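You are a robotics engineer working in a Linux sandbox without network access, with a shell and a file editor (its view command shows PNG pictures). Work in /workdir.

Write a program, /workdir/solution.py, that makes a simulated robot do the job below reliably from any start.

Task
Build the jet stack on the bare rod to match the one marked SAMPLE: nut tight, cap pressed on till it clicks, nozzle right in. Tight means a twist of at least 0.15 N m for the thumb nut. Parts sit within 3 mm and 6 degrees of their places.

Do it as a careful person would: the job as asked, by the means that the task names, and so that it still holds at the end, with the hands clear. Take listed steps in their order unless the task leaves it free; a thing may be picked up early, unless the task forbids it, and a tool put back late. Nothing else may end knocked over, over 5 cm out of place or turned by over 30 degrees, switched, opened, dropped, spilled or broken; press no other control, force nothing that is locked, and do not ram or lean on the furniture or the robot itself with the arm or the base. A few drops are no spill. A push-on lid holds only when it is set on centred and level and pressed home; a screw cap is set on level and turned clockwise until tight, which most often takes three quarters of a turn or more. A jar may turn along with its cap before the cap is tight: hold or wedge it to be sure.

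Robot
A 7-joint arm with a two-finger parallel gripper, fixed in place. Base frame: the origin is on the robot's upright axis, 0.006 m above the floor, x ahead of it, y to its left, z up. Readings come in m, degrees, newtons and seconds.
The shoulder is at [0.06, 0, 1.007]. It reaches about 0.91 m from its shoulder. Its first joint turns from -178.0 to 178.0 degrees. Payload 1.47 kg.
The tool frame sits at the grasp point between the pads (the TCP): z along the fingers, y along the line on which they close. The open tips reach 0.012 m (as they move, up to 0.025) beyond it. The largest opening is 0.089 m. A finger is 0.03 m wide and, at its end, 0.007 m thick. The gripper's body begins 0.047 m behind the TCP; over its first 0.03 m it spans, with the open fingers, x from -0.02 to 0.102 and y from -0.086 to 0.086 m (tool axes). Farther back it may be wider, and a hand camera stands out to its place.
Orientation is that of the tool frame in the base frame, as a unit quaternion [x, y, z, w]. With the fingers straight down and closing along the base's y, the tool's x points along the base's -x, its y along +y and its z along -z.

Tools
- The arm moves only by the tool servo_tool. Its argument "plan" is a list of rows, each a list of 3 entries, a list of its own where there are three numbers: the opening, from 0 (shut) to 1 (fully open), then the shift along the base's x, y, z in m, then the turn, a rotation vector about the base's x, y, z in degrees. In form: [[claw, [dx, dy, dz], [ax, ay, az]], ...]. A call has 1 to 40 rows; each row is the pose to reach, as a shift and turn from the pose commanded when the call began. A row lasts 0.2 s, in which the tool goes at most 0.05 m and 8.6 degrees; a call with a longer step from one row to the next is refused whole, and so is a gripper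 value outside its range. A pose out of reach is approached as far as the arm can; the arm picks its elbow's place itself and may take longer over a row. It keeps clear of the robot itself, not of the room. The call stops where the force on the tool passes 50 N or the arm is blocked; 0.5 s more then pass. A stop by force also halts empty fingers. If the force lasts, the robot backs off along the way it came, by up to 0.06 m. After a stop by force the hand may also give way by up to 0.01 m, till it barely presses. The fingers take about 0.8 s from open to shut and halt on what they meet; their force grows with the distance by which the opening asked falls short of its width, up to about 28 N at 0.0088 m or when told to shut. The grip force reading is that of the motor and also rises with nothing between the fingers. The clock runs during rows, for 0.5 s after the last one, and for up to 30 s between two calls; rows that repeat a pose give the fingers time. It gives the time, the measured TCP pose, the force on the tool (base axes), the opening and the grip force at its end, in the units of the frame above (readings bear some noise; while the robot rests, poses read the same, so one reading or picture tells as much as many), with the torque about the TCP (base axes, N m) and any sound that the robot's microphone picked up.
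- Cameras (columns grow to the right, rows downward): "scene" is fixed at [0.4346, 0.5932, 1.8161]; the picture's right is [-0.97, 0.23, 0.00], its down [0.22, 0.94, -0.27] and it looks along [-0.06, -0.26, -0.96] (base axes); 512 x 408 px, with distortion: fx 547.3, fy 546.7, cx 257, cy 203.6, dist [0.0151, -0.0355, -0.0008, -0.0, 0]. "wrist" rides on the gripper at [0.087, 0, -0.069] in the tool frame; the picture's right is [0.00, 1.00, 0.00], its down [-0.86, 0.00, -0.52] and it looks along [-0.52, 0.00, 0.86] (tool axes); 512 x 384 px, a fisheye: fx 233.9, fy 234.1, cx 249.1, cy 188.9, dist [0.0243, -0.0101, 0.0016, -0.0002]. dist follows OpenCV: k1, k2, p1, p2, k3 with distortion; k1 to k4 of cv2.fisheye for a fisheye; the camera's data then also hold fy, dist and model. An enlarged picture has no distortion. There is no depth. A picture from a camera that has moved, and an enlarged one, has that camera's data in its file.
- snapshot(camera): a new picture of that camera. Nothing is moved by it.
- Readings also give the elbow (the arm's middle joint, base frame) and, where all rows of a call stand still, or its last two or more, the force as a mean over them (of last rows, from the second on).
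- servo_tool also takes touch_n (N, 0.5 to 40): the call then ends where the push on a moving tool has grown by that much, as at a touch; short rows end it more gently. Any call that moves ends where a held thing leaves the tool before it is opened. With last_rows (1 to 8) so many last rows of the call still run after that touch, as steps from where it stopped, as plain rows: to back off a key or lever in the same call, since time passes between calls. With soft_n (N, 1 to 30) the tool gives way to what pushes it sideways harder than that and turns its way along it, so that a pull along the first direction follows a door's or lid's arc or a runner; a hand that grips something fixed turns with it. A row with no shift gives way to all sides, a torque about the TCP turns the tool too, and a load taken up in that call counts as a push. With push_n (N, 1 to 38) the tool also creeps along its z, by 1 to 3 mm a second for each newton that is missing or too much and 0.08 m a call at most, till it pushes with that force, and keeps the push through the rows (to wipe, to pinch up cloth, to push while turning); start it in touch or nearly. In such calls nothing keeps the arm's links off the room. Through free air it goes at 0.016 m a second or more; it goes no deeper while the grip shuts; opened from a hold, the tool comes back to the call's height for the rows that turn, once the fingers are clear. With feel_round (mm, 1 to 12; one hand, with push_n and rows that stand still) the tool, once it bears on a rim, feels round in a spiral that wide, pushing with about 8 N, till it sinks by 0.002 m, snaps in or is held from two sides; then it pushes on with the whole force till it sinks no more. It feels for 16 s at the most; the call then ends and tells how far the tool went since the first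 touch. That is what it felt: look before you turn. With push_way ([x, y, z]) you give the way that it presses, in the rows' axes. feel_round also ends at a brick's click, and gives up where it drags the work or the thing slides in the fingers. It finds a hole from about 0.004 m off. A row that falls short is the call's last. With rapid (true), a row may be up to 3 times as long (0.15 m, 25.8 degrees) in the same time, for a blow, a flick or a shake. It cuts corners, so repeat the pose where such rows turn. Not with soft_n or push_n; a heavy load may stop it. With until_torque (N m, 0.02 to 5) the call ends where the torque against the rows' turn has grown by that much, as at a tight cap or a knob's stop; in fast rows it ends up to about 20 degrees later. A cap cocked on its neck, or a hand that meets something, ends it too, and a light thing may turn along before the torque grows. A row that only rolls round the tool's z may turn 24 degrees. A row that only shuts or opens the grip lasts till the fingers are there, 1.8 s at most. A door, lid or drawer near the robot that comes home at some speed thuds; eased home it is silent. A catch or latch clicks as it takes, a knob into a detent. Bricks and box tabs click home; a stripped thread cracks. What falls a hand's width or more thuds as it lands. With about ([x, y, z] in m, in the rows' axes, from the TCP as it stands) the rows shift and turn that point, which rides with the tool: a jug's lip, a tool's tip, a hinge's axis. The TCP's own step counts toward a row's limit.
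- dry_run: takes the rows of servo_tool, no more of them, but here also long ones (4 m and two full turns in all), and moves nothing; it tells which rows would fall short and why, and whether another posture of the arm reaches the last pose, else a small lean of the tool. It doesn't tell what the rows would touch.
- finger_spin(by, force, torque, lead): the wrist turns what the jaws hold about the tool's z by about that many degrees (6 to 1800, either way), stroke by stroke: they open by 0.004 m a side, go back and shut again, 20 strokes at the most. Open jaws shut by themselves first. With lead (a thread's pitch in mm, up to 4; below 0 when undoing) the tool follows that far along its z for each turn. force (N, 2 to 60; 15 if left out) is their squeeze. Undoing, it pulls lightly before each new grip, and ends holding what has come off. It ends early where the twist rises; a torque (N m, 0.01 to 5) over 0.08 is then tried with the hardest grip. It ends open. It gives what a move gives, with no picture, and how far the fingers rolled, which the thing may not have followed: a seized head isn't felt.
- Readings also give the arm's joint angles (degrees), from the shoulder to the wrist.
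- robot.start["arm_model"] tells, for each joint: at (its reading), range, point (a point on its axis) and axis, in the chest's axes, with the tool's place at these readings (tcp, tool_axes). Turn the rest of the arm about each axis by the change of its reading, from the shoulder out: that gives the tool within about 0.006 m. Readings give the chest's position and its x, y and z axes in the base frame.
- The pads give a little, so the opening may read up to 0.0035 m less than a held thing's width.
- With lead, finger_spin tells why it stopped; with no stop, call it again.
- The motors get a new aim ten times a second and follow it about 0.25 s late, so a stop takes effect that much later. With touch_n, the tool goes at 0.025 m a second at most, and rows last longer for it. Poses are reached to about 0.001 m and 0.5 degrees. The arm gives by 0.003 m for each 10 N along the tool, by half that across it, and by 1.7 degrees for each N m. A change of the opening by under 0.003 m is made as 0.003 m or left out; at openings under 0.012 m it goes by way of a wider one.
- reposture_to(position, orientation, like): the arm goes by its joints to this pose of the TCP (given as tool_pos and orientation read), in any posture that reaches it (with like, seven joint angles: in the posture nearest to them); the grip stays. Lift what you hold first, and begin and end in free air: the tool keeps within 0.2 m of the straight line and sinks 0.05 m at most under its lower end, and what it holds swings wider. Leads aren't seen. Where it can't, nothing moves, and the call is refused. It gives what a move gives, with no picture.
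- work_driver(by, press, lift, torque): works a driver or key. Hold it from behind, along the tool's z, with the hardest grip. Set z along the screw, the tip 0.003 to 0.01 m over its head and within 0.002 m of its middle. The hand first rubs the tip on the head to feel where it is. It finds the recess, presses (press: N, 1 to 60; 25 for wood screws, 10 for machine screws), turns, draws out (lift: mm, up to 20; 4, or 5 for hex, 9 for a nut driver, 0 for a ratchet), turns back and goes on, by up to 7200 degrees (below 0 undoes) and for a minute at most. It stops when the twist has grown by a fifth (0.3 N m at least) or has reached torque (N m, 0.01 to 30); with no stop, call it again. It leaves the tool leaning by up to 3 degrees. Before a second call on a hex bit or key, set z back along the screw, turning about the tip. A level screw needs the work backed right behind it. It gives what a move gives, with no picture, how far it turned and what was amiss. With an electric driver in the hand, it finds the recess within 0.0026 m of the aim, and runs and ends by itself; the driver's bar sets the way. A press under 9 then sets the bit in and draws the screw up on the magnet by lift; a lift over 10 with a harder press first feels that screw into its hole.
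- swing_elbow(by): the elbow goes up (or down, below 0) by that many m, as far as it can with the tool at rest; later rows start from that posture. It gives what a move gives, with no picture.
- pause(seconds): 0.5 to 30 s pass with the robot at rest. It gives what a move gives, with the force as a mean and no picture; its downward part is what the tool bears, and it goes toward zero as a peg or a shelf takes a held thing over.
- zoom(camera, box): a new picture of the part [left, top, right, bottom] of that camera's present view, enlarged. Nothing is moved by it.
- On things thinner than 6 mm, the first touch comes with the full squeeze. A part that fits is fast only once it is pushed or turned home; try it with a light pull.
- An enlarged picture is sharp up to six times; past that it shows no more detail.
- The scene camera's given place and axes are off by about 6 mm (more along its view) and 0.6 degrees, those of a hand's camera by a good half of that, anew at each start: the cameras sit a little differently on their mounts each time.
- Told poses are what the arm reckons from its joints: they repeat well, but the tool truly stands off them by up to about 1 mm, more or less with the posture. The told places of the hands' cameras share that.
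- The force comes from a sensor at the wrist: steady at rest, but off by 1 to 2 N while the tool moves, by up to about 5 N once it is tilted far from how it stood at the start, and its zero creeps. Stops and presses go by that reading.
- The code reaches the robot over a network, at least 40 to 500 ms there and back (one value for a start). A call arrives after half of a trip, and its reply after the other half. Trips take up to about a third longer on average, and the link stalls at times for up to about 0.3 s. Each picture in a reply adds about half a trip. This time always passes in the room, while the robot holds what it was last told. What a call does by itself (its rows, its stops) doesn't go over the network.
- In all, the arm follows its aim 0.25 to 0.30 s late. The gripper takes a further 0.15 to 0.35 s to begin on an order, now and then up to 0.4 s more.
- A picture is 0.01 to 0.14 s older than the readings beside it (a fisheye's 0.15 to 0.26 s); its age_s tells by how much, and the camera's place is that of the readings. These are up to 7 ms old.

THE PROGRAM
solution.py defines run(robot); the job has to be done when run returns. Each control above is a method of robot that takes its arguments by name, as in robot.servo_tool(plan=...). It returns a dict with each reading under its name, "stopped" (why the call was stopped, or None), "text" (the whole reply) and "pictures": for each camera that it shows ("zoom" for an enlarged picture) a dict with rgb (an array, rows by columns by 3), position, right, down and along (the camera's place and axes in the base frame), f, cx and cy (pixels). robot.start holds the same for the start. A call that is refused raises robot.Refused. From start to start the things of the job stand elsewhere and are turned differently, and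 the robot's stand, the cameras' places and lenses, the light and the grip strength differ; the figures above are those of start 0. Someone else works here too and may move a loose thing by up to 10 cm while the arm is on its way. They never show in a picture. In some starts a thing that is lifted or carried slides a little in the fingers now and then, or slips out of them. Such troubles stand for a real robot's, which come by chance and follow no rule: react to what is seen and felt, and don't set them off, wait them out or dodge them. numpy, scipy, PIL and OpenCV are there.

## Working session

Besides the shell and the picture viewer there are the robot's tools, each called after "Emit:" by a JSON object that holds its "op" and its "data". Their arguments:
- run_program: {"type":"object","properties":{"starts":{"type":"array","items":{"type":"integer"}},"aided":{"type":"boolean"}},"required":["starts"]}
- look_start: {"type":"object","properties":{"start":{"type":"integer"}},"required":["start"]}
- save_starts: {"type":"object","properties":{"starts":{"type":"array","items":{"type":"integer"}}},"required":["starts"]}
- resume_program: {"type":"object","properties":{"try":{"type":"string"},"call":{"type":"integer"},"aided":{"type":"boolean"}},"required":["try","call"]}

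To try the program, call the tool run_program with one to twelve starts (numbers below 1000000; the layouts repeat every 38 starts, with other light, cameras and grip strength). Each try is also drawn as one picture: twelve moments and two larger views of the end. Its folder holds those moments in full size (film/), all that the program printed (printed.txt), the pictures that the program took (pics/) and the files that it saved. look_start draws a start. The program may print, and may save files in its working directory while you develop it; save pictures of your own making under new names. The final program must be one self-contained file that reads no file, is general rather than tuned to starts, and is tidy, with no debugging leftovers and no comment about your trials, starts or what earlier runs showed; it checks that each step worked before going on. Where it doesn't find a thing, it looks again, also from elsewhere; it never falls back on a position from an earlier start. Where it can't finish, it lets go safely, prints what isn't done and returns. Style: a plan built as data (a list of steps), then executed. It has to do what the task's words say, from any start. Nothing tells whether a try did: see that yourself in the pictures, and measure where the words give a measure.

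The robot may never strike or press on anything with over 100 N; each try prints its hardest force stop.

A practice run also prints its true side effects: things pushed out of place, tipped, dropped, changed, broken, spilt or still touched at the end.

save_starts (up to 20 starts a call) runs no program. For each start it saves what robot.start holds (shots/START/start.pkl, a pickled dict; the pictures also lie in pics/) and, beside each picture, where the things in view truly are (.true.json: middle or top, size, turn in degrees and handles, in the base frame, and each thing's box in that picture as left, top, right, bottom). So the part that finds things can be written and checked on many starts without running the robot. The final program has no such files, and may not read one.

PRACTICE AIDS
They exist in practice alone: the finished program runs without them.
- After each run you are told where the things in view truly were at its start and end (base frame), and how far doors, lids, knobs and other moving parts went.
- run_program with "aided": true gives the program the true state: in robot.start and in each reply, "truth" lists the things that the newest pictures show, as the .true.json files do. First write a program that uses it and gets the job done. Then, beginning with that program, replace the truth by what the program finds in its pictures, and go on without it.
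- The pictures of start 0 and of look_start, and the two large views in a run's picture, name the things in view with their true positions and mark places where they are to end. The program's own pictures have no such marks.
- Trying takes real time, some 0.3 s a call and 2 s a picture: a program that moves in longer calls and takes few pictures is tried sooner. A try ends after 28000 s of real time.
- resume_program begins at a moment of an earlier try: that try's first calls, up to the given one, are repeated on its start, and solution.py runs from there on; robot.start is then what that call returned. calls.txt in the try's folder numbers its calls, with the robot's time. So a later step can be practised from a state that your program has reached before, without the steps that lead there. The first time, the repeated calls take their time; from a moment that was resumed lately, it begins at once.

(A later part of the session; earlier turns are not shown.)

```bash
cd /workdir && for s in 2 3; do echo "== $s"; dev/lg 022_start$s 'begin get at the widest chim' | sed '/STEP put the splash/,$d' | grep -v '^ ?' | grep -v -P '^scan(?!.*widest chim)' | cut -c1-190; done
```

```text
== 2
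begin get at the widest chimney 1.0752 0.0317 33.0
pick widest chimney 0.7765 [0.36 0.25 0.74] lean 0.0
 #48 {rows: 1, d: [0.4, -0.5, 0.0]} t 84.9 p [140.8 562.3 825.5] F [0.4 0. 0.9] w 56.1 0.0 
 #49 {touch_n: 3.0, rows: 13, d: [0.0, 0.0, -47.8]} t 88.2 p [140.8 563. 777.2] F [ 0.5 -0.2 1.1] w 56.1 0.1 
 #50 {rows: 1, d: [0.0, 0.0, 0.0]} t 90.3 p [141. 562.8 777.7] F [ 0.6 -0.5 0.9] w 47.5 22.7 
 #51 {rows: 4, d: [0.0, 0.0, 47.8]} t 91.8 p [141.6 562.5 825.6] F [ 0.5 -0.1 0.2] w 47.5 22.2 
held widest chimney 0.7323 shift [-0.26 -0.36 -1.07] turn [ 0.2 0.51 -0.13] w 47.5
 #54 reposture_to {} t 95.1 p [327.2 500.9 928.2] F [ 4.5 0.8 -9.9] w 36.7 0.0 {heard: thud} STOP the held thing left the tool
PRINT Could not put the widest chimney in its place: the held thing left the tool; the commanded pose is now the measured one
 #56 {rows: 1, d: [0.0, 0.0, 0.0]} t 97.7 p [329.5 507.3 956. ] F [ 0.1 -0.3 0.8] w 56.1 0.1 
STEP put the widest chimney in its place
MARK 56 56
 #57 {rows: 24, d: [35.9, -118.8, 4.5]} t 103.3 p [365.5 388.3 960.4] F [-0.2 0. 0.4] w 56.1 0.1 
PRINT Could not put the widest chimney in its place: the arm fell short
STEP put the widest chimney in its place
MARK 58 58
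 #59 {rows: 14, d: [58.3, -18.8, -46.0]} t 108.1 p [423.4 370. 914.8] F [-0.2 0.1 0.4] w 55.7 0.1 
on stand widest chimney 0.1475 [-0.47 0.35 10.67] 1.8616
 #62 {rows: 21, d: [-62.8, 2.9, 9.5]} t 115.0 p [360.5 372.6 924.3] F [-0.1 0. 0.3] w 56.1 0.1 
 #63 {rows: 20, d: [-7.0, 48.2, -9.7]} t 119.8 p [353.7 420.7 913.9] F [0. 0.2 0.3] w 55.7 0.1 
on stand widest chimney 0.1411 [ 2.83 -2.36 9.36] 0.5949
 #66 {rows: 6, d: [-47.4, 57.1, 130.7]} t 123.8 p [ 305.7 477.2 1045.3] F [-0.3 0.4 0. ] w 55.7 0.1 
scan [-92.85 -32.18 0. ] widest chimney 0.8321 0.0
 #76 {rows: 4, d: [67.8, -61.9, -0.2]} t 141.1 p [ 374.2 415.8 1045.2] F [-0.1 0.3 0.4] w 56.1 0.1 
 #81 {rows: 21, d: [137.8, -71.3, 3.9]} t 151.8 p [ 511.7 344.1 1048.6] F [-0.2 -0.2 -0.1] w 55.7 0.0 
 #82 {rows: 21, d: [114.3, -120.2, -4.1]} t 156.7 p [ 626.2 224.3 1044.7] F [-0.1 -0.1 0.3] w 56.1 0.1 
 #83 {rows: 2, d: [4.5, -6.8, -0.4]} t 157.8 p [ 630.5 217.8 1044.8] F [-0.1 0. 0.1] w 56.1 0.1 
 #89 reposture_to {} t 172.1 p [265.6 394. 883.4] F [ 0.3 -0.2 0.7] w 55.7 0.1 
 #90 {rows: 6, d: [82.3, 113.9, -55.2]} t 174.0 p [348.1 508.1 828.4] F [ 0. -0.4 0.2] w 55.7 0.0 
begin get at the widest chimney 1.9936 0.0121 36.0
pick widest chimney 0.8344 [ 0.24 -0.38 0.98] lean 0.0
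 #93 {rows: 1, d: [-0.2, -0.2, 0.0]} t 176.7 p [347.9 508.2 828.3] F [ 0. -0.2 0.5] w 56.1 0.0 
 #94 {touch_n: 3.0, rows: 13, d: [0.0, 0.0, -48.1]} t 180.0 p [348.2 507.8 779.9] F [-0.2 -0.2 0.3] w 56.1 0.0 
 #95 {rows: 1, d: [0.0, 0.0, 0.0]} t 181.3 p [347.9 507.9 779.9] F [-0.1 -0.3 0.6] w 47.5 18.6 
 #96 {rows: 5, d: [0.0, 0.0, 48.1]} t 183.1 p [347.4 508.1 828.1] F [ 0. -0.1 -0.2] w 47.5 18.4 
held widest chimney 0.7354 shift [-0.83 -0.16 -1.13] turn [ 0.11 0.13 -0.08] w 47.5
 #99 {rows: 10, d: [62.4, -69.9, 149.9]} t 187.5 p [410.5 437.4 977.6] F [ 0.1 -0.5 0.4] w 47.5 18.6 
begin get to the stand 0.0492 0.0383 36.1272
stand 0.757 [-0.84 -0.03 0.57]
held widest chimney 0.7696 shift [-0.01 -0.04 -0.11] turn [ 0.01 0.02 -0. ] w 47.5
 #103 {rows: 1, d: [-1.2, 0.4, -0.0]} t 190.7 p [408.9 438.3 978. ] F [ 0.2 -0.5 0.5] w 47.5 18.4 
 #104 {touch_n: 7, rows: 40, d: [0.0, -0.0, -163.9]} t 199.4 p [409.5 438.8 814.2] F [ 0.1 -0.6 0.3] w 47.5 18.4 
 #105 {touch_n: 7, rows: 7, d: [0.0, -0.0, -7.9]} t 201.9 p [409.7 439.1 809.8] F [ 0. -0.7 1.3] w 47.5 18.7 STOP stopped in row 7: TOUCH
offer widest chimney [0. 0. 0.] [-0.06 0.95 0.55]
 #106 {rows: 1, d: [0.0, 0.0, 0.0]} t 203.2 p [409.7 439. 809.8] F [ 0.1 -0.3 0.6] w 56.1 0.1 
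 #107 {rows: 6, d: [-35.2, 3.5, 48.4]} t 205.2 p [374. 442.1 858.3] F [ 0.3 -0.5 0.6] w 56.1 0.0 
seated widest chimney 0.7687 [-0.79 0.48 1.01] 0.0425
== 3
begin get at the widest chimney 0.991 0.0317 33.0
pick widest chimney 0.7605 [ 0.24 -0.12 -0.18] lean 0.0
 #50 {rows: 1, d: [0.1, 0.1, 0.0]} t 95.3 p [184.6 523.9 820.8] F [-1.4 1.1 -0.6] w 56.0 0.0 
 #51 {touch_n: 3.0, rows: 13, d: [0.0, 0.0, -47.9]} t 98.7 p [184.4 524.5 773.1] F [-1.1 1.2 -0.3] w 56.0 0.1 
 #52 {rows: 1, d: [0.0, 0.0, 0.0]} t 100.4 p [184.4 524.3 773.1] F [-1. 0.8 -0.4] w 48.1 22.5 
 #53 {rows: 4, d: [0.0, 0.0, 47.9]} t 102.0 p [184.7 523.8 820.3] F [-0.8 0.6 -0.9] w 48.1 22.7 
held widest chimney 0.754 shift [-0.11 0.26 0.36] turn [ 0.12 0.09 -0.08] w 48.1
 #56 {rows: 13, d: [198.1, -188.4, 152.1]} t 106.4 p [350.7 410.7 968.7] F [-1. 0.6 -1. ] w 38.9 0.1 {heard: thud} STOP stopped in row 7: the held thing left the tool
PRINT Could not put the widest chimney in its place: stopped in row 7: the held thing left the tool; the commanded pose is now the measured one
 #58 {rows: 1, d: [0.0, 0.0, 0.0]} t 109.1 p [350.6 410.7 968.7] F [-1.2 0.6 -0.6] w 56.0 0.1 
STEP put the widest chimney in its place
MARK 58 58
 #59 {rows: 21, d: [3.3, -101.8, 40.7]} t 114.3 p [ 353.8 308.5 1008.9] F [-0.3 -0.4 -0.8] w 56.0 0.0 
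 #60 {rows: 14, d: [31.3, -52.1, -100.2]} t 117.9 p [385.4 256.6 908.8] F [0. 0.3 0. ] w 56.0 0.1 
on stand widest chimney 0.1293 [-0.29 -0.2 10.37] 1.9443
 #63 {rows: 22, d: [-89.1, 12.1, 10.5]} t 125.4 p [296. 268.8 920.3] F [ 0.1 0.2 -0.1] w 56.0 0.0 
 #64 {rows: 19, d: [27.3, 67.1, -10.5]} t 130.2 p [323.8 336.1 909.4] F [-0.5 -0.2 -0.6] w 56.0 0.1 
on stand widest chimney 0.1539 [-0.25 0.4 9.56] 1.2458
 #67 reposture_to {} t 134.4 p [ 329.7 393.6 1039.7] F [ 0.2 -0.4 -0.3] w 56.0 0.0 
 #68 {rows: 2, d: [0.3, -0.4, -0.1]} t 135.7 p [ 330.4 392.7 1039.8] F [-0.1 -0.2 -0.6] w 56.0 0.1 
scan [-128.96 38.35 0. ] widest chimney 0.7687 0.0
 #79 {rows: 4, d: [13.5, -91.2, 0.2]} t 156.5 p [ 343.5 301.4 1040.1] F [ 0.2 -0.3 -0.3] w 56.0 0.1 
 #85 {rows: 21, d: [119.0, -79.9, 3.8]} t 170.3 p [ 463. 221.9 1043.7] F [ 0.1 -0.5 -0.4] w 56.0 0.0 
 #86 {rows: 21, d: [93.1, -125.6, -3.1]} t 175.3 p [ 555.8 95.8 1040.7] F [-0.5 -0.2 -0.2] w 56.0 0.1 
 #87 {rows: 4, d: [10.1, -21.3, -1.0]} t 177.0 p [ 565.8 74.4 1039.8] F [ 0.1 0. -0.2] w 56.0 0.0 
 #91 {rows: 22, d: [-95.2, 178.7, -8.5]} t 187.8 p [ 470.7 253.9 1031.2] F [-0.9 0.2 -0.5] w 56.0 0.1 
 #92 {rows: 21, d: [-170.5, 139.2, -1.8]} t 192.9 p [ 300.3 393.1 1029.2] F [-1.5 1.5 -0.5] w 56.0 0.0 
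 #93 {rows: 10, d: [21.4, 51.6, -207.1]} t 195.7 p [321.9 444.1 821.9] F [-1.6 1.5 -0.7] w 56.0 0.1 
begin get at the widest chimney 1.8359 0.0134 42.0
pick widest chimney 0.7303 [ 0.51 -0.13 -0.19] lean 0.0
 #96 {rows: 1, d: [0.2, -0.0, 0.0]} t 198.7 p [321.7 444.2 822.1] F [-1.6 1.7 -0.4] w 56.0 0.0 
 #97 {touch_n: 3.0, rows: 13, d: [0.0, 0.0, -47.9]} t 202.2 p [321.6 444.4 774.5] F [-1.7 1.8 -0.2] w 56.0 0.0 
 #98 {rows: 1, d: [0.0, 0.0, 0.0]} t 204.6 p [321.5 444.3 774.3] F [-1.8 1.7 0.1] w 47.6 27.5 
 #99 {rows: 4, d: [0.0, 0.0, 47.9]} t 206.2 p [321.6 444.1 822. ] F [-1.6 1.7 -0.3] w 47.6 27.4 
held widest chimney 0.7237 shift [ 0.38 0.33 -0.05] turn [-0.12 0.24 0.11] w 47.6
 #102 {rows: 26, d: [13.0, -215.0, 72.7]} t 214.3 p [335. 228.9 894.5] F [-0.2 0.1 -0.6] w 47.6 27.1 
 #103 {rows: 20, d: [60.5, 86.6, 79.3]} t 219.2 p [395.3 315.9 973.4] F [0.3 0.8 0.3] w 47.6 27.7 
begin get to the stand 0.1855 0.04 42.2357
stand 0.7883 [ 0.41 -0.75 0.1 ]
held widest chimney 0.7367 shift [ 0.04 0.01 -0.02] turn [-0.02 0.06 0.02] w 47.6
 #107 {rows: 1, d: [0.5, -0.9, -0.0]} t 222.7 p [396.3 315.5 974.4] F [0.1 1.1 0.3] w 47.6 27.7 
 #108 {touch_n: 7, rows: 40, d: [0.0, 0.0, -164.5]} t 231.5 p [395.9 315.2 809.8] F [0. 0.8 0.5] w 47.6 26.9 
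 #109 {touch_n: 7, rows: 7, d: [0.0, 0.0, -7.9]} t 234.1 p [396. 314.7 804.6] F [-0.1 1. 1.6] w 47.6 27.7 STOP stopped in row 7: TOUCH
offer widest chimney [0. 0. 0.] [0.38 0.18 0.32]
 #110 {rows: 1, d: [0.0, 0.0, 0.0]} t 235.6 p [396. 314.7 804.5] F [-0.1 1. 0.9] w 56.8 0.1 
 #111 {rows: 5, d: [17.1, -36.6, 44.4]} t 237.6 p [413. 278.2 848.8] F [0.2 1.2 1. ] w 56.8 0.1 
seated widest chimney 0.7226 [0.12 0.15 0.29] 0.2194
```

```bash
cd /workdir && ls -la . src dev && wc -l src/* && cat src/00_head.py src/10_shape.py src/20_parts.py
```

```text
.:
total 128
drwxr-xr-x 10 agent agent  4096 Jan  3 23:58 .
drwxr-xr-x 22 root  root   4096 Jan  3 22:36 ..
drwxr-xr-x  2 agent agent  4096 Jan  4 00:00 dev
drwxr-xr-x  3 agent agent  4096 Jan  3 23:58 old
drwxr-xr-x  2 agent agent  4096 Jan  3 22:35 pics
drwxr-xr-x 42 agent agent  4096 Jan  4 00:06 runs
drwxr-xr-x 40 agent agent  4096 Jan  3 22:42 shots
-rw-r--r--  1 agent agent 86096 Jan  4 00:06 solution.py
drwxr-xr-x  2 agent agent  4096 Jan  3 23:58 src
drwxr-xr-x  3 agent agent  4096 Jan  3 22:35 start0
drwxr-xr-x  2 agent agent  4096 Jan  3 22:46 view

dev:
total 308
drwxr-xr-x  2 agent agent  4096 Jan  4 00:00 .
drwxr-xr-x 10 agent agent  4096 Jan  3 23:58 ..
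-rw-r--r--  1 agent agent  1157 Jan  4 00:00 build.py
-rw-r--r--  1 agent agent  1395 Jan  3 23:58 c1.py
-rw-r--r--  1 agent agent  1827 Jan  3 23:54 c2.py
-rw-r--r--  1 agent agent   176 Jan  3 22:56 corr0.npy
-rw-r--r--  1 agent agent  1606 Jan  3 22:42 e1.py
-rw-r--r--  1 agent agent  2168 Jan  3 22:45 e2.py
-rw-r--r--  1 agent agent  1511 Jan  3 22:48 e3.py
-rw-r--r--  1 agent agent  1482 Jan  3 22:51 e4.py
-rw-r--r--  1 agent agent   151 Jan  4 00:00 ed.py
-rw-r--r--  1 agent agent   466 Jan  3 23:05 f1.py
-rw-r--r--  1 agent agent   986 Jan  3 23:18 f2.py
-rw-r--r--  1 agent agent  1497 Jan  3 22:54 g1.py
-rw-r--r--  1 agent agent  2429 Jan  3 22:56 g2.py
-rw-r--r--  1 agent agent  1545 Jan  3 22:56 g3.py
-rw-r--r--  1 agent agent  5696 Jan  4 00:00 geo.py
-rw-r--r--  1 agent agent   841 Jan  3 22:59 k1.py
-rw-r--r--  1 agent agent 84957 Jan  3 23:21 lay2.pkl
-rw-r--r--  1 agent agent 80920 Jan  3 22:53 layouts.pkl
-rwxr-xr-x  1 agent agent   277 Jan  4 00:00 lg
-rw-r--r--  1 agent agent  5241 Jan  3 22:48 lib0.py
-rw-r--r--  1 agent agent  1266 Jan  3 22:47 m1.py
-rw-r--r--  1 agent agent  2688 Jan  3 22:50 m2.py
-rw-r--r--  1 agent agent  2754 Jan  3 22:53 m3.py
-rw-r--r--  1 agent agent   977 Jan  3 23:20 mk_lay.py
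-rw-r--r--  1 agent agent   706 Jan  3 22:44 mont.py
-rw-r--r--  1 agent agent   842 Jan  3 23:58 p1.py
-rw-r--r--  1 agent agent   877 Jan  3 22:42 sheet.py
-rw-r--r--  1 agent agent  4671 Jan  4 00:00 wrap.py
-rw-r--r--  1 agent agent   477 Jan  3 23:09 x1.py
-rw-r--r--  1 agent agent  1130 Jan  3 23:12 x2.py
-rw-r--r--  1 agent agent   274 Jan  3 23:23 x3.py
-rw-r--r--  1 agent agent   315 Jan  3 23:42 x4.py
-rw-r--r--  1 agent agent  1305 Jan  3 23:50 x5.py

src:
total 112
drwxr-xr-x  2 agent agent  4096 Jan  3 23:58 .
drwxr-xr-x 10 agent agent  4096 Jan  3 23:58 ..
-rw-r--r--  1 agent agent  2602 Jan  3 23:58 00_head.py
-rw-r--r--  1 agent agent  3573 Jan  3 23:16 10_shape.py
-rw-r--r--  1 agent agent  4627 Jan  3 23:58 20_parts.py
-rw-r--r--  1 agent agent  9498 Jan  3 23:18 30_view.py
-rw-r--r--  1 agent agent  7883 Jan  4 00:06 35_find.py
-rw-r--r--  1 agent agent 11008 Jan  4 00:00 40_model.py
-rw-r--r--  1 agent agent  9324 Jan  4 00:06 50_arm.py
-rw-r--r--  1 agent agent  9074 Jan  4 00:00 60_look.py
-rw-r--r--  1 agent agent  8884 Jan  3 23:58 65_grasp.py
-rw-r--r--  1 agent agent 13296 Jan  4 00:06 70_job.py
-rw-r--r--  1 agent agent  1640 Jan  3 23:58 90_run.py
  102 src/00_head.py
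   81 src/10_shape.py
  101 src/20_parts.py
  193 src/30_view.py
  162 src/35_find.py
  218 src/40_model.py
  202 src/50_arm.py
  171 src/60_look.py
  165 src/65_grasp.py
  279 src/70_job.py
   56 src/90_run.py
 1730 total
"""Builds the jet stack on the bare rod so that it matches the sample.

Lengths are in metres and angles in degrees, except for the drawings of the
parts and of the hand, which are in millimetres.
"""
from contextlib import contextmanager, suppress
from dataclasses import dataclass
from functools import lru_cache
from itertools import groupby, product

import cv2
import numpy as np
from scipy.optimize import least_squares
from scipy.sparse.csgraph import dijkstra
from scipy.spatial.transform import Rotation

MM = 1e-3
X, Y, Z = np.eye(3)


class Trouble(Exception):
    """A step did not work, and may be tried again."""


class Slipped(Trouble):
    """The held part has left the fingers."""


class Unreachable(Trouble):
    """There is no way for the hand to get there."""


# ---------------------------------------------------------------- geometry

def unit(v):
    v = np.asarray(v, float)
    return v / (np.linalg.norm(v, axis=-1, keepdims=True) + 1e-15)


def turn(axis, degrees):
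    return Rotation.from_rotvec(unit(axis) * np.radians(degrees)).as_matrix()


def rotvec(matrix):
    return Rotation.from_matrix(matrix).as_rotvec(degrees=True)


def angle(a, b):
    return np.degrees(np.arccos(np.clip(unit(a) @ unit(b), -1, 1)))


def swing(a, b):
    """The least turn that takes direction a to direction b."""
    return turn(np.cross(a, b), angle(a, b))


def heading(v):
    return np.degrees(np.arctan2(v[1], v[0]))


def flat(v):
    return np.asarray(v, float) * (1, 1, 0)


def apart(a, b):
    """Distance as seen from above."""
    return np.linalg.norm(flat(a - b), axis=-1)


class Pose:
    """A place p and axes R. pose @ other chains poses, pose(points) maps points."""

    def __init__(self, p=(0, 0, 0), R=np.eye(3)):
        self.p, self.R = np.array(p, float), np.array(R, float)

    def __call__(self, points):
        return np.asarray(points) @ self.R.T + self.p

    def __matmul__(self, other):
        return Pose(self(other.p), self.R @ other.R)

    def __add__(self, shift):
        return Pose(self.p + shift, self.R)

    @property
    def inv(self):
        return Pose(-self.p @ self.R, self.R.T)

    @property
    def axis(self):
        return self.R[:, 2]

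    def nudged(self, twist):
        """Shifted by twist[:3] and turned in place by twist[3:] (radians)."""
        return Pose(self.p + twist[:3], Rotation.from_rotvec(twist[3:]).as_matrix() @ self.R)

    def twist_to(self, other):
        return np.r_[other.p - self.p, np.radians(rotvec(other.R @ self.R.T))]


def upright(pose):
    return Pose(pose.p, swing(pose.axis, Z) @ pose.R)

# ---------------------------------------------------------------- shapes

class Body:
    """A section (radius, height) swept round an axis: round, or with flat sides."""
    CELL = 0.1 * MM

    def __init__(self, section, sides=0, pose=Pose()):
        self.section, self.sides, self.pose = np.array(section, float) * MM, sides, pose
        cells = np.round(self.section / self.CELL).astype(np.int32) + (0, 4)
        solid = np.zeros(cells.max(0)[::-1] + 4, np.uint8)
        cv2.fillPoly(solid, [cells], 1)
        self.solid = cv2.erode(solid, np.ones((5, 5), np.uint8)) > 0

    def outline(self, a):
        """Points of the cross-section of radius 1 at the angles a, and its direction there."""
        face, scale = a, np.ones_like(a)
        if self.sides:
            step = 2 * np.pi / self.sides
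            face = np.round(a / step) * step
            scale = 1 / np.cos(a - face)
        return (np.c_[scale * np.cos(a), scale * np.sin(a), 0 * a],
                np.c_[-np.sin(face), np.cos(face), 0 * a])

    def contains(self, points):
        x, y, z = np.moveaxis(self.pose.inv(points), -1, 0)
        r = np.hypot(x, y)
        if self.sides:
            step = 2 * np.pi / self.sides
            r = r * np.cos((np.arctan2(y, x) + step / 2) % step - step / 2)
        rows, cols = self.solid.shape
        return self.solid[np.clip(z / self.CELL + 4.5, 0, rows - 1).astype(int),
                          np.minimum(r / self.CELL + 0.5, cols - 1).astype(int)]

    def edges(self, eye, gap):
        """Points, about gap apart, on rims, ridges and outlines as seen from eye."""
        eye = self.pose.inv(eye)
        points, ways = [], []
        for (r, z), (r2, z2) in zip(self.section, np.roll(self.section, -1, 0)):
            if r == 0:
                continue
            count = 12 * int(np.ceil(2 * np.pi * r / gap / 12))
            rim, way = self.outline((np.arange(count) + 0.5) * 2 * np.pi / count)
            points.append(rim * r + Z * z)
            ways.append(way)
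            if z == z2 or r2 == 0:
                continue
            if self.sides:
                angles = (np.arange(self.sides) + 0.5) * 2 * np.pi / self.sides
            else:
                cosine = (r + (r2 - r) * (eye[2] - z) / (z2 - z)) / (np.hypot(*eye[:2]) + 1e-9)
                if abs(cosine) > 0.98:
                    continue
                angles = np.arctan2(eye[1], eye[0]) + np.arccos(cosine) * np.array([-1, 1])
            count = int(np.hypot(r2 - r, z2 - z) / gap)
            for out in self.outline(angles)[0]:
                line = out * (r2 - r) + Z * (z2 - z)
                points.append(out * r + Z * z + np.outer((np.arange(count) + 0.5) / max(count, 1), line))
                ways.append(np.tile(unit(line), (count, 1)))
        return self.pose(np.vstack(points)), np.vstack(ways) @ self.pose.R.T


class Shape:
    """A rigid thing made of bodies."""
    SIGHT = np.r_[0.4:4:0.4, 4:20:1, 20:70:2] * MM

    def __init__(self, *bodies):
        self.bodies = bodies

    def contains(self, points):
        return np.any([body.contains(points) for body in self.bodies], axis=0)

    def hides(self, eye, points):
        return self.contains(points[:, None] + unit(eye - points)[:, None] * self.SIGHT[:, None]).any(1)

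    def edges(self, eye, gap):
        """The edge points that the thing itself leaves in sight, and their directions."""
        points, ways = map(np.vstack, zip(*(body.edges(eye, gap) for body in self.bodies)))
        seen = ~self.hides(eye, points)
        return points[seen], ways[seen]



# ---------------------------------------------------------------- the parts

def tube(outer, inner, height, bevel):
    return Shape(Body([(inner + bevel, 0), (outer, 0), (outer, height - 0.15),
                       (inner + bevel, height), (inner, height - bevel), (inner, bevel)]))


@dataclass(eq=False)
class Part:
    """A loose part. Its own frame has z along its axis, from the end that goes on first."""
    name: str
    kind: str
    metal: str
    shape: Shape
    bands: list         # where the fingers can hold it: (from, to, radius) along its axis
    leans: tuple        # the angles between its axis and the upright at which it can rest
    seat: float         # how high above the bench it sits in the sample
    proud: float = 0    # how far short of its seat it stays until it is turned or pressed home

    def __post_init__(self):
        self.bands, self.seat, self.proud = np.array(self.bands) * MM, self.seat * MM, self.proud * MM
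        self.section = np.vstack([body.section for body in self.shape.bodies])
        self.radius, self.height = self.bands[0, 2], self.section[:, 1].max()
        self.size = np.hypot(self.radius, self.height / 2)


def chimney(size, radius, height, seat):
    return Part(f"{size} chimney", "tube", "steel", tube(radius, radius - 2.6, height, 0.6),
                [(0, height, radius)], (0, 90), seat)


def skirt(size, radius, shoulder, spigot, seat):
    top = [(spigot, 14), (spigot, 18.6), (spigot - 1.35, 20), (3.3, 20)] if spigot else [(3.3, 14)]
    section = [(3.3, 9), (radius - 5.2, 9), (radius - 5.2, 0), (radius, 0), (radius, 9), (shoulder, 14)] + top
    return Part(f"{size} skirt", "skirt", "steel", Shape(Body(section)),
                [(0, 9, radius)] + [(14, 18.6, spigot)] * bool(spigot), (0, 180, 142, 90), seat)


RING = Part("splash ring", "tube", "copper", tube(29.4, 24.4, 10, 1.25), [(0, 10, 29.4)], (0, 90), 30)
NUT = Part("thumb nut", "nut", "brass",
           Shape(Body([(3.3, 1), (4.3, 0), (6.8, 0), (6.8, 3), (10.8, 3), (10.8, 13), (3.3, 13)])),
           [(3, 13, 11)], (0, 180, 90), 160, proud=6)
CAP = Part("cold cap", "cap", "copper",
           Shape(Body([(0, 9), (3.3, 9), (3.3, 0), (14, 0), (14, 13), (13, 14), (0, 14)])),
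           [(0, 13, 14)], (0, 180, 90), 176, proud=1)
NOZZLE = Part("ejector nozzle", "nozzle", "brass",
              Shape(Body([(0, 0), (4.2, 0), (5.5, 1.3), (5.5, 15), (0, 15)]),
                    Body([(0, 15), (8, 15), (8, 37), (0, 37)], sides=6),
                    Body([(0, 37), (5, 37), (5, 41.3), (4.3, 42), (0, 42)])),
              [(15, 37, 9.2)], (90,), 18, proud=4)
STACK = [chimney("widest", 24, 32, 30), RING, skirt("widest", 29.5, 19.5, 16.1, 53),
         chimney("wide", 19, 28, 67), skirt("wide", 24.5, 14.5, 11.1, 86),
         chimney("narrow", 14, 26, 100), skirt("narrow", 19.5, 10, 6.6, 117),
         chimney("narrowest", 9.5, 24, 131), skirt("narrowest", 15, 8, 0, 146)]
PARTS = [*STACK, NUT, CAP, NOZZLE]
TALLEST = STACK[0].height

# A stand's frame: on the bench under its rod, x out of its port, y toward the wall.
ROD_TOP = 183.4 * MM
PORT_MOUTH = 50 * MM
STAND = Shape(
    Body([(0, 6), (32.9, 6), (32.9, 29), (31.9, 30), (21.1, 30), (21.1, 34.5), (19.6, 36), (2.95, 36),
          (2.95, 181.4), (1.95, 183.4), (0, 183.4)]),
    Body([(0, 30), (11, 30), (11, 49.9), (7, 50), (5.8, 48.8), (5.8, 31), (0, 31)],
         pose=Pose(Z * NOZZLE.seat, turn(Y, 90))),
    *(Body([(0, 6), (4, 6), (4, 9), (0, 9)], 6, Pose((x * MM, y * MM, 0))) for x in (-44, 44) for y in (-40, 40)))


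def seat_of(part):
    """A part's pose in its stand's frame once it is home."""
    if part is NOZZLE:
        return Pose((PORT_MOUTH - part.bands[0, 0], 0, part.seat), turn(Y, 90))
    return Pose(Z * part.seat)


def assembly(parts):
    return Shape(*STAND.bodies, *(Body(body.section / MM, body.sides, seat_of(part) @ body.pose)
                                  for part in parts for body in part.shape.bodies))


def middle(part, pose):
    return pose(Z * part.height / 2)


def lowest(part, pose):
    """The height of a part's lowest point."""
    return pose.p[2] + (part.section @ (-np.hypot(*pose.axis[:2]), pose.axis[2])).min()


def resting(part, spot, axes):
    """A part's pose with those axes and its middle over spot, which is on the bench."""
    pose = Pose(spot - axes[:, 2] * part.height / 2, axes)
    return pose + Z * (spot[2] - lowest(part, pose))


def hull(part):
    """Points round a part."""
    a = np.radians(range(0, 360, 20))
    return np.vstack([np.c_[np.cos(a) * part.radius, np.sin(a) * part.radius, 0 * a + z] for z in (0, part.height)])
```

```bash
cd /workdir && cat src/30_view.py src/35_find.py
```

```text
# ---------------------------------------------------------------- pictures

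class View:
    """A picture with the pose (right, down, along) and the lens of its camera."""

    def __init__(self, picture, correction=Pose()):
        self.rgb = np.asarray(picture["rgb"], np.float32)
        axes = np.c_[picture["right"], picture["down"], picture["along"]]
        self.told = Pose(picture["position"], Rotation.from_matrix(axes).as_matrix())
        self.pose = self.told @ correction
        self.focal = np.array([picture["f"], picture.get("fy", picture["f"])])
        self.centre = np.array([picture["cx"], picture["cy"]])
        self.fisheye = picture.get("model") == "fisheye"
        self.dist = np.asarray(picture.get("dist", np.zeros(5)), float)
        self.size = np.array(self.rgb.shape[1::-1])
        self.tool = None
        self.screens = []
        self.ridge_maps = {}

    def project(self, points, pose=None):
        x, y, z = np.moveaxis((pose or self.pose).inv(points), -1, 0)
        k = self.dist
        if self.fisheye:
            r = np.hypot(x, y) + 1e-12
            a = np.minimum(np.arctan2(r, z), 1.7)
            scale = a * np.polyval([k[3], k[2], k[1], k[0], 1], a * a) / r
            x, y = x * scale, y * scale
        else:
            x, y = x / np.maximum(z, 1e-3), y / np.maximum(z, 1e-3)
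            r2 = np.minimum(x * x + y * y, 1)
            scale = np.polyval([k[4], k[1], k[0], 1], r2)
            x, y = (x * scale + 2 * k[2] * x * y + k[3] * (r2 + 2 * x * x),
                    y * scale + 2 * k[3] * x * y + k[2] * (r2 + 2 * y * y))
        return np.stack([x, y], -1) * self.focal + self.centre

    def shows(self, points, border=3):
        """Which points lie in the picture and not behind one of its screens."""
        pixels = self.project(points)
        inside = ((pixels >= border) & (pixels < self.size - border)).all(-1)
        inside &= unit(points - self.pose.p) @ self.pose.axis > 0.5
        for hides in self.screens:
            inside &= ~hides(points)
        return inside

    def pixel_size(self, point):
        return max(self.pose.inv(point)[2], 0.03) / self.focal[0]

    def colours(self, points):
        return sample(self.rgb, self.project(points))

    def lift(self, pixel, near, normal=Z):
        """The point seen at pixel, in the plane through near."""
        plane = swing(Z, normal + 1e-9 * X)[:, :2].T
        for _ in range(6):
            here = self.project(near)
            slope = (self.project(near + plane * 1e-4) - here) / 1e-4
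            step = np.linalg.lstsq(slope.T, pixel - here, rcond=None)[0] @ plane
            near = near + step / max(1, np.linalg.norm(step) / 0.1)
        return near

    def ridges(self, shrink):
        """Edge strength in the shrunk picture, for each of eight directions across the edge."""
        if shrink not in self.ridge_maps:
            image = cv2.resize(self.rgb, None, fx=1 / shrink, fy=1 / shrink, interpolation=cv2.INTER_AREA)
            image = cv2.GaussianBlur(image, (0, 0), 0.7)
            grid = np.dstack(np.meshgrid(*map(np.arange, image.shape[1::-1])))
            dx, dy = (cv2.Scharr(image, -1, *order) / 32 for order in ((1, 0), (0, 1)))
            whole = (dx * dx + dy * dy).sum(2) + 1e-6
            maps = []
            for a in np.arange(8) * np.pi / 8:
                way = np.float32([np.cos(a), np.sin(a)])
                slope = np.linalg.norm(dx * way[0] + dy * way[1], axis=2)
                crest = slope >= np.maximum(sample(slope, grid + way), sample(slope, grid - way))
                ridge = crest * clearness(slope, image) * (slope * slope / whole) ** 2
                maps.append(np.maximum(ridge, 0.7 * cv2.dilate(ridge, np.ones((3, 3)))))
            self.ridge_maps[shrink] = np.array(maps)
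        return self.ridge_maps[shrink]


def clearness(slope, colour):
    """From 0 for grain to 1 for a plain edge."""
    contrast = slope / (colour.mean(-1) + 40)
    return contrast ** 2 / (contrast ** 2 + 0.05 ** 2)


def sample(image, pixels):
    grid = np.clip(pixels, -9, 9999).reshape(len(pixels), -1, 2).astype(np.float32)
    values = cv2.remap(image, grid, None, cv2.INTER_LINEAR, borderMode=cv2.BORDER_REPLICATE)
    return values.reshape(pixels.shape[:-1] + image.shape[2:])


class Outline:
    """The visible edges of a shape, laid over a picture."""

    def __init__(self, view, shape, pose, spacing=5):
        size = view.pixel_size(pose.p)
        points, ways = shape.edges(pose.inv(view.pose.p), max(spacing * size, 0.6 * MM))
        seen = view.shows(pose(points))
        self.view, self.points, self.share = view, points[seen], seen.mean()
        self.pixels = view.project(pose(self.points))
        along = view.project(pose(self.points + ways[seen] * 1e-4)) - self.pixels
        self.length = np.minimum(np.linalg.norm(along, axis=1) * size / 1e-4, 1)
        self.along = unit(along)
        self.normals = self.along[:, ::-1] * (1, -1)

    def across(self, pose, camera=None):
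        """How far each edge point moves across its edge, in pixels, with the shape at pose."""
        return ((self.view.project(pose(self.points), camera) - self.pixels) * self.normals).sum(1)


class Trace(Outline):
    """An outline with the edges that the picture has within reach (pixels) of each of its points."""
    STEP = 0.5

    def __init__(self, view, shape, pose, reach):
        super().__init__(view, shape, pose)
        if len(self.points) < 12:
            raise Trouble("the camera does not see enough")
        self.offsets = np.arange(-reach - 4, reach + 4.1, self.STEP)
        line = self.pixels[:, None] + self.normals[:, None] * self.offsets[:, None]
        image = cv2.GaussianBlur(view.rgb, (0, 0), 0.8)
        colour = np.mean([sample(image, line + self.along[:, None] * s) for s in (-2, -1, 0, 1, 2)], 0)
        slope = np.linalg.norm(np.gradient(colour, self.STEP, axis=1), axis=2)
        left, right = np.roll(slope, 1, 1), np.roll(slope, -1, 1)
        self.strength = ((slope > left) & (slope >= right)) * clearness(slope, colour)
        self.strength[:, [0, -1]] = 0
        bend = np.minimum(left - 2 * slope + right, -1e-6)
        self.peaks = self.offsets + self.STEP * np.clip(0.5 * (left - right) / bend, -1, 1)

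    def nearest(self, across, blur):
        """The picture's best edge near each point, and how well it supports that point."""
        support = self.strength * np.exp(-0.5 * ((self.peaks - across[:, None]) / blur) ** 2)
        best = np.arange(len(across)), support.argmax(1)
        return self.peaks[best], support[best] * self.length


def search(view, shape, poses, reach, detail, normal=Z):
    """Slides each pose by up to reach in its plane to where its edges match best, down to
    the size detail. Gives (match, pose) pairs, the best first."""
    size = view.pixel_size(poses[0].p)
    shrink = max(1, round(detail / size))
    span = int(reach / size / shrink) + 1
    ridges = np.pad(view.ridges(shrink), ((0, 0), (span, span + 1), (span, span + 1)))
    found = []
    for pose in poses:
        line = Outline(view, shape, pose, 3 * shrink)
        if line.share < 0.3:
            continue
        cells = ((line.pixels + 0.5) / shrink).astype(int)
        ways = np.round(np.arctan2(line.normals[:, 1], line.normals[:, 0]) * 8 / np.pi).astype(int) % 8
        match = sum(float(length) * ridges[way, v:v + 2 * span + 1, u:u + 2 * span + 1]
                    for (u, v), way, length in zip(cells, ways, line.length)) / line.length.sum()
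        slide = (np.array(np.unravel_index(match.argmax(), match.shape)[::-1]) - span) * shrink
        middle = pose(line.points.mean(0))
        found.append((match.max(), pose + (view.lift(view.project(middle) + slide, middle, normal) - middle)))
    return sorted(found, key=lambda pair: -pair[0])


def refine(view, shape, pose, freedom, blurs=(5, 3, 2, 1.2, 0.8)):
    """Fits a pose to a fraction of a pixel. Each row of freedom is a likely nudge of it.
    Gives the share of the edges that match, and the pose."""
    start, amount = pose, np.zeros(len(freedom))
    for blur in blurs:
        trace = Trace(view, shape, pose, 4 * blur)
        for _ in range(3):
            across = trace.across(pose)
            slopes = np.array([trace.across(pose.nudged(row * 0.01)) - across for row in freedom]) * 100
            target, support = trace.nearest(across, blur)
            weighted = slopes * support / (3 * blur) ** 2
            amount += np.linalg.solve(weighted @ slopes.T + np.eye(len(amount)),
                                      weighted @ (target - across) - amount)
            pose = start.nudged(amount @ freedom)
    return trace.nearest(trace.across(pose), 1)[1].sum() / trace.length.sum(), pose


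def calibrate(sightings, shape):
    """From (view, pose found in it) pairs of one upright shape: its true pose, the error
    of the hand camera's mount, and how many pixels the two leave unexplained."""
    lines = [Outline(view, shape, pose, 15) for view, pose in sightings]
    guess = upright(sightings[0][1])

    def unpack(x):
        return guess.nudged(np.r_[x[:3], 0, 0, x[3]]), Pose().nudged(x[4:])

    def misses(x):
        pose, correction = unpack(x)
        return np.concatenate([line.across(pose, line.view.told @ correction) for line in lines])

    x = least_squares(lambda x: np.r_[misses(x) / 5, x[4:7] / (4 * MM), x[7:] / 0.006],
                      np.zeros(10), x_scale=1e-3).x
    return *unpack(x), misses(x).std()


# ---------------------------------------------------------------- finding things in a picture

def ground(frame, xs, ys, cell, height=0.0):
    """A level grid of points in frame, rows along its y."""
    x, y = np.meshgrid(np.arange(*xs, cell), np.arange(*ys, cell))
    return frame(np.dstack([x, y, np.full_like(x, height)]))


def tints(colours):
    """Warmth (red over blue), redness (red over green) and brightness, all as logarithms."""
    red, green, blue = np.moveaxis(np.log(colours + 6), -1, 0)
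    return red - blue, red - green, np.log(colours.mean(-1) + 6)


def mat_tints(colours):
    """The usual tints of the blue mat among colours."""
    warmth, redness, light = tints(colours)
    blue = (warmth < -0.35) & (light > 3.2)
    if blue.sum() < 50:
        raise Trouble("the bench is not in view")
    return [np.median(tint[blue]) for tint in (warmth, redness, light)]


def ring_mean(image, inner, outer):
    r = np.hypot(*np.mgrid[-outer:outer + 1, -outer:outer + 1])
    ring = (r >= inner) & (r <= outer)
    return cv2.filter2D(image.astype(np.float32), -1, ring / ring.sum())


def spot_stands(view, level):
    """Rough places of the bare stand (steel on a deep blue plate) and of the sample (on a red plate)."""
    points = ground(Pose(Z * level), (-0.4, 1.0), (-1.0, 1.0), 4 * MM)
    colours, seen = view.colours(points), view.shows(points)
    warmth, redness, _ = tints(colours)
    mat_warmth, mat_redness, _ = mat_tints(colours[seen])
    blue = seen & (warmth < mat_warmth / 2)
    deep = blue & (redness - warmth > mat_redness - mat_warmth + 0.12)
    red = ring_mean(seen & (redness > 0.9), 8, 13) * np.minimum(ring_mean(blue, 20, 30), 0.3) / 0.3
    bare = ring_mean(deep, 9, 12) * ring_mean(seen & ~blue, 0, 6) * ring_mean(blue, 18, 24)
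    bare *= cv2.dilate(red, np.ones((151, 151))) > 0.2
    if bare.max() < 0.2:
        raise Trouble("the stands are not in view")
    stand = points[np.unravel_index(bare.argmax(), bare.shape)]
    red *= apart(points, stand) < 0.42
    return stand, points[np.unravel_index(red.argmax(), red.shape)]


def loosely(shift, spin=0.0, lean=0.0, rise=None):
    """Likely nudges of a pose: sideways, up, leaning and about the upright."""
    sizes = np.r_[shift, shift, shift if rise is None else rise, np.radians([lean, lean, spin])]
    return np.diag(sizes)[sizes > 0]


def fit_stand(view, shape, guess, reach, yaws, rises):
    """Finds a stand within reach of guess, turned by one of yaws and higher by one of rises."""
    sight = (guess.p - view.pose.p) / (guess.p - view.pose.p)[2]
    turned = [Pose(guess.p, turn(Z, yaw) @ guess.R) for yaw in yaws]
    pose = first(search(view, shape, turned, reach, 2 * MM))[1]
    pose = first(search(view, shape, [pose + sight * rise for rise in rises], 5 * MM, 0.8 * MM))[1]
    match, pose = refine(view, shape, pose, loosely(5 * MM, 3, 0.4), (5, 3, 2, 1.2, 0.8))
    note("fit_stand", match, pose.p * 1e3, rotvec(pose.R))
    if match < 0.4:
        raise Trouble("the stand does not look as it should")
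    return pose


def first(found):
    if not found:
        raise Trouble("the camera does not see enough")
    return found[0]


def bench_edges(views, stand):
    """Where the mat ends in front of the stand and behind it, at the wall (along the stand's y)."""
    cell, half = 2 * MM, 0.34
    points = ground(stand, (-0.3, 0.3), (-half, half), cell)
    blue = seen = 0
    for view in views:
        colours, shown = view.colours(points), view.shows(points)
        blue = blue + (shown & (tints(colours)[0] < mat_tints(colours[shown])[0] / 2)).sum(1)
        seen = seen + shown.sum(1)
    ys = np.arange(-half, half, cell)[(blue < 0.25 * seen) & (seen > 60)]
    if not (ys < -0.08).any() or not (ys > 0.08).any():
        raise Trouble("the bench's edges are not in view")
    return ys[ys < -0.08].max(), ys[ys > 0.08].min() - cell


def blobs(view, room, spot, reach):
    """Rough places of what stands out from the mat within reach of spot, the nearest first."""
    cell, x = 2 * MM, room.stand.inv(spot)[0]
    points = ground(room.stand, (x - reach - 0.05, x + reach + 0.05), (room.front + 9 * MM, room.wall - 5 * MM), cell)
    colours = view.colours(points)
    seen = view.shows(points) & ~behind_posts(room.posts(), view.pose.p, points, 5 * MM)
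    odd = seen & (tints(colours)[0] > 0.55 * mat_tints(colours[seen])[0])
    on_mat = ring_mean(seen & ~odd, 19, 23) >= 0.6 * ring_mean(seen, 19, 23)
    _, _, boxes, centres = cv2.connectedComponentsWithStats(cv2.dilate(odd.astype(np.uint8), np.ones((3, 3))))
    places = [view.lift(view.project(points[row, column]), points[row, column] + Z * 0.015) - Z * 0.015
              for box, (column, row) in zip(boxes[1:], centres[1:].astype(int)) if box[4] > 24 and on_mat[row, column]]
    return sorted((place for place in places if apart(place, spot) < reach), key=lambda place: apart(place, spot))


def fit_part(view, part, poses, reach, freedom, normal=Z):
    """The best fit of a part near any of poses: how well its edges and its metal match, and its pose."""
    fits = [(0.0, poses[0])]
    for _, pose in search(view, part.shape, poses, reach, 1.2 * MM, normal)[:4]:
        try:
            pose = first(search(view, part.shape, [pose], min(reach, 12 * MM), 0.5 * MM, normal))[1]
            fits.append(refine(view, part.shape, pose, freedom))
        except Trouble:
            continue
    match, pose = max(fits, key=lambda fit: fit[0])
    return match * (match > 0 and has_colour(view, part, pose)), pose


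def has_colour(view, part, pose):
    """Whether a part at pose is of the right metal: steel is grey, copper and brass are warm."""
    line = Outline(view, part.shape, pose)
    step = line.normals * 0.8 * MM / view.pixel_size(pose.p)
    warmth = np.maximum(*(tints(sample(view.rgb, line.pixels + side))[0] for side in (step, -step)))
    return (np.median(warmth) > 0.35) == (part.metal != "steel")


def fit_resting(view, part, poses, reach):
    lying = abs(poses[0].axis[2]) < 0.9
    return fit_part(view, part, poses, reach, loosely(2 * MM, 6 * lying, 0, 0.5 * MM))


def fit_held(view, part, pose):
    """Fits a part that may have slid or swung between the pads."""
    x, y, z = view.tool.R.T
    freedom = np.array([[*x * 2 * MM, 0, 0, 0], [*y * 0.5 * MM, 0, 0, 0], [*z * 2 * MM, 0, 0, 0],
                        [0, 0, 0, *x * 0.01], [0, 0, 0, *y * 0.06], [0, 0, 0, *z * 0.01]])
    fit = fit_part(view, part, [pose], 0.01, freedom, view.pose.axis)
    if fit[0] > 0.6:
        return fit
    centre = Pose(middle(part, pose))
    poses = [Pose(centre.p + view.pose.axis * farther * MM, turn(y, swung)) @ centre.inv @ pose
             for farther in range(-12, 13, 4) for swung in range(-40, 41, 8)]
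    return max(fit, fit_part(view, part, poses, 0.015, freedom, view.pose.axis), key=lambda fit: fit[0])


def fit_seated(view, part, seat, outs):
    """Fits a part that stands out of its seat by about one of outs."""
    freedom = loosely(1.5 * MM, 2 * (part is NOZZLE), 2)
    return fit_part(view, part, [seat + seat.axis * out for out in outs], 6 * MM, freedom,
                    np.cross(seat.axis, np.cross(seat.axis, view.pose.axis)))


def is_seated(pose, seat, within):
    off = seat.inv(pose.p)
    return np.hypot(*off[:2]) < 2.2 * MM and -2.5 * MM < off[2] < within and angle(pose.axis, seat.axis) < 5.5


def identify(view, spot, choices):
    """Which of choices (part, lean) is on the bench near spot, as (match, pose, part)."""
    fits = [(0.0, None, None)]
    for part, lean in choices:
        poses = [resting(part, spot, turn(Z, yaw) @ turn(Y, lean)) for yaw in range(0, 360 if lean % 180 else 1, 8)]
        fits.append((*fit_resting(view, part, poses, part.radius + 0.012), part))
        note(*(("      ?", part.name, lean, fits[-1][0]) if fits[-1][0] > 0.35 else ()))
    return max(fits, key=lambda fit: fit[0])
```

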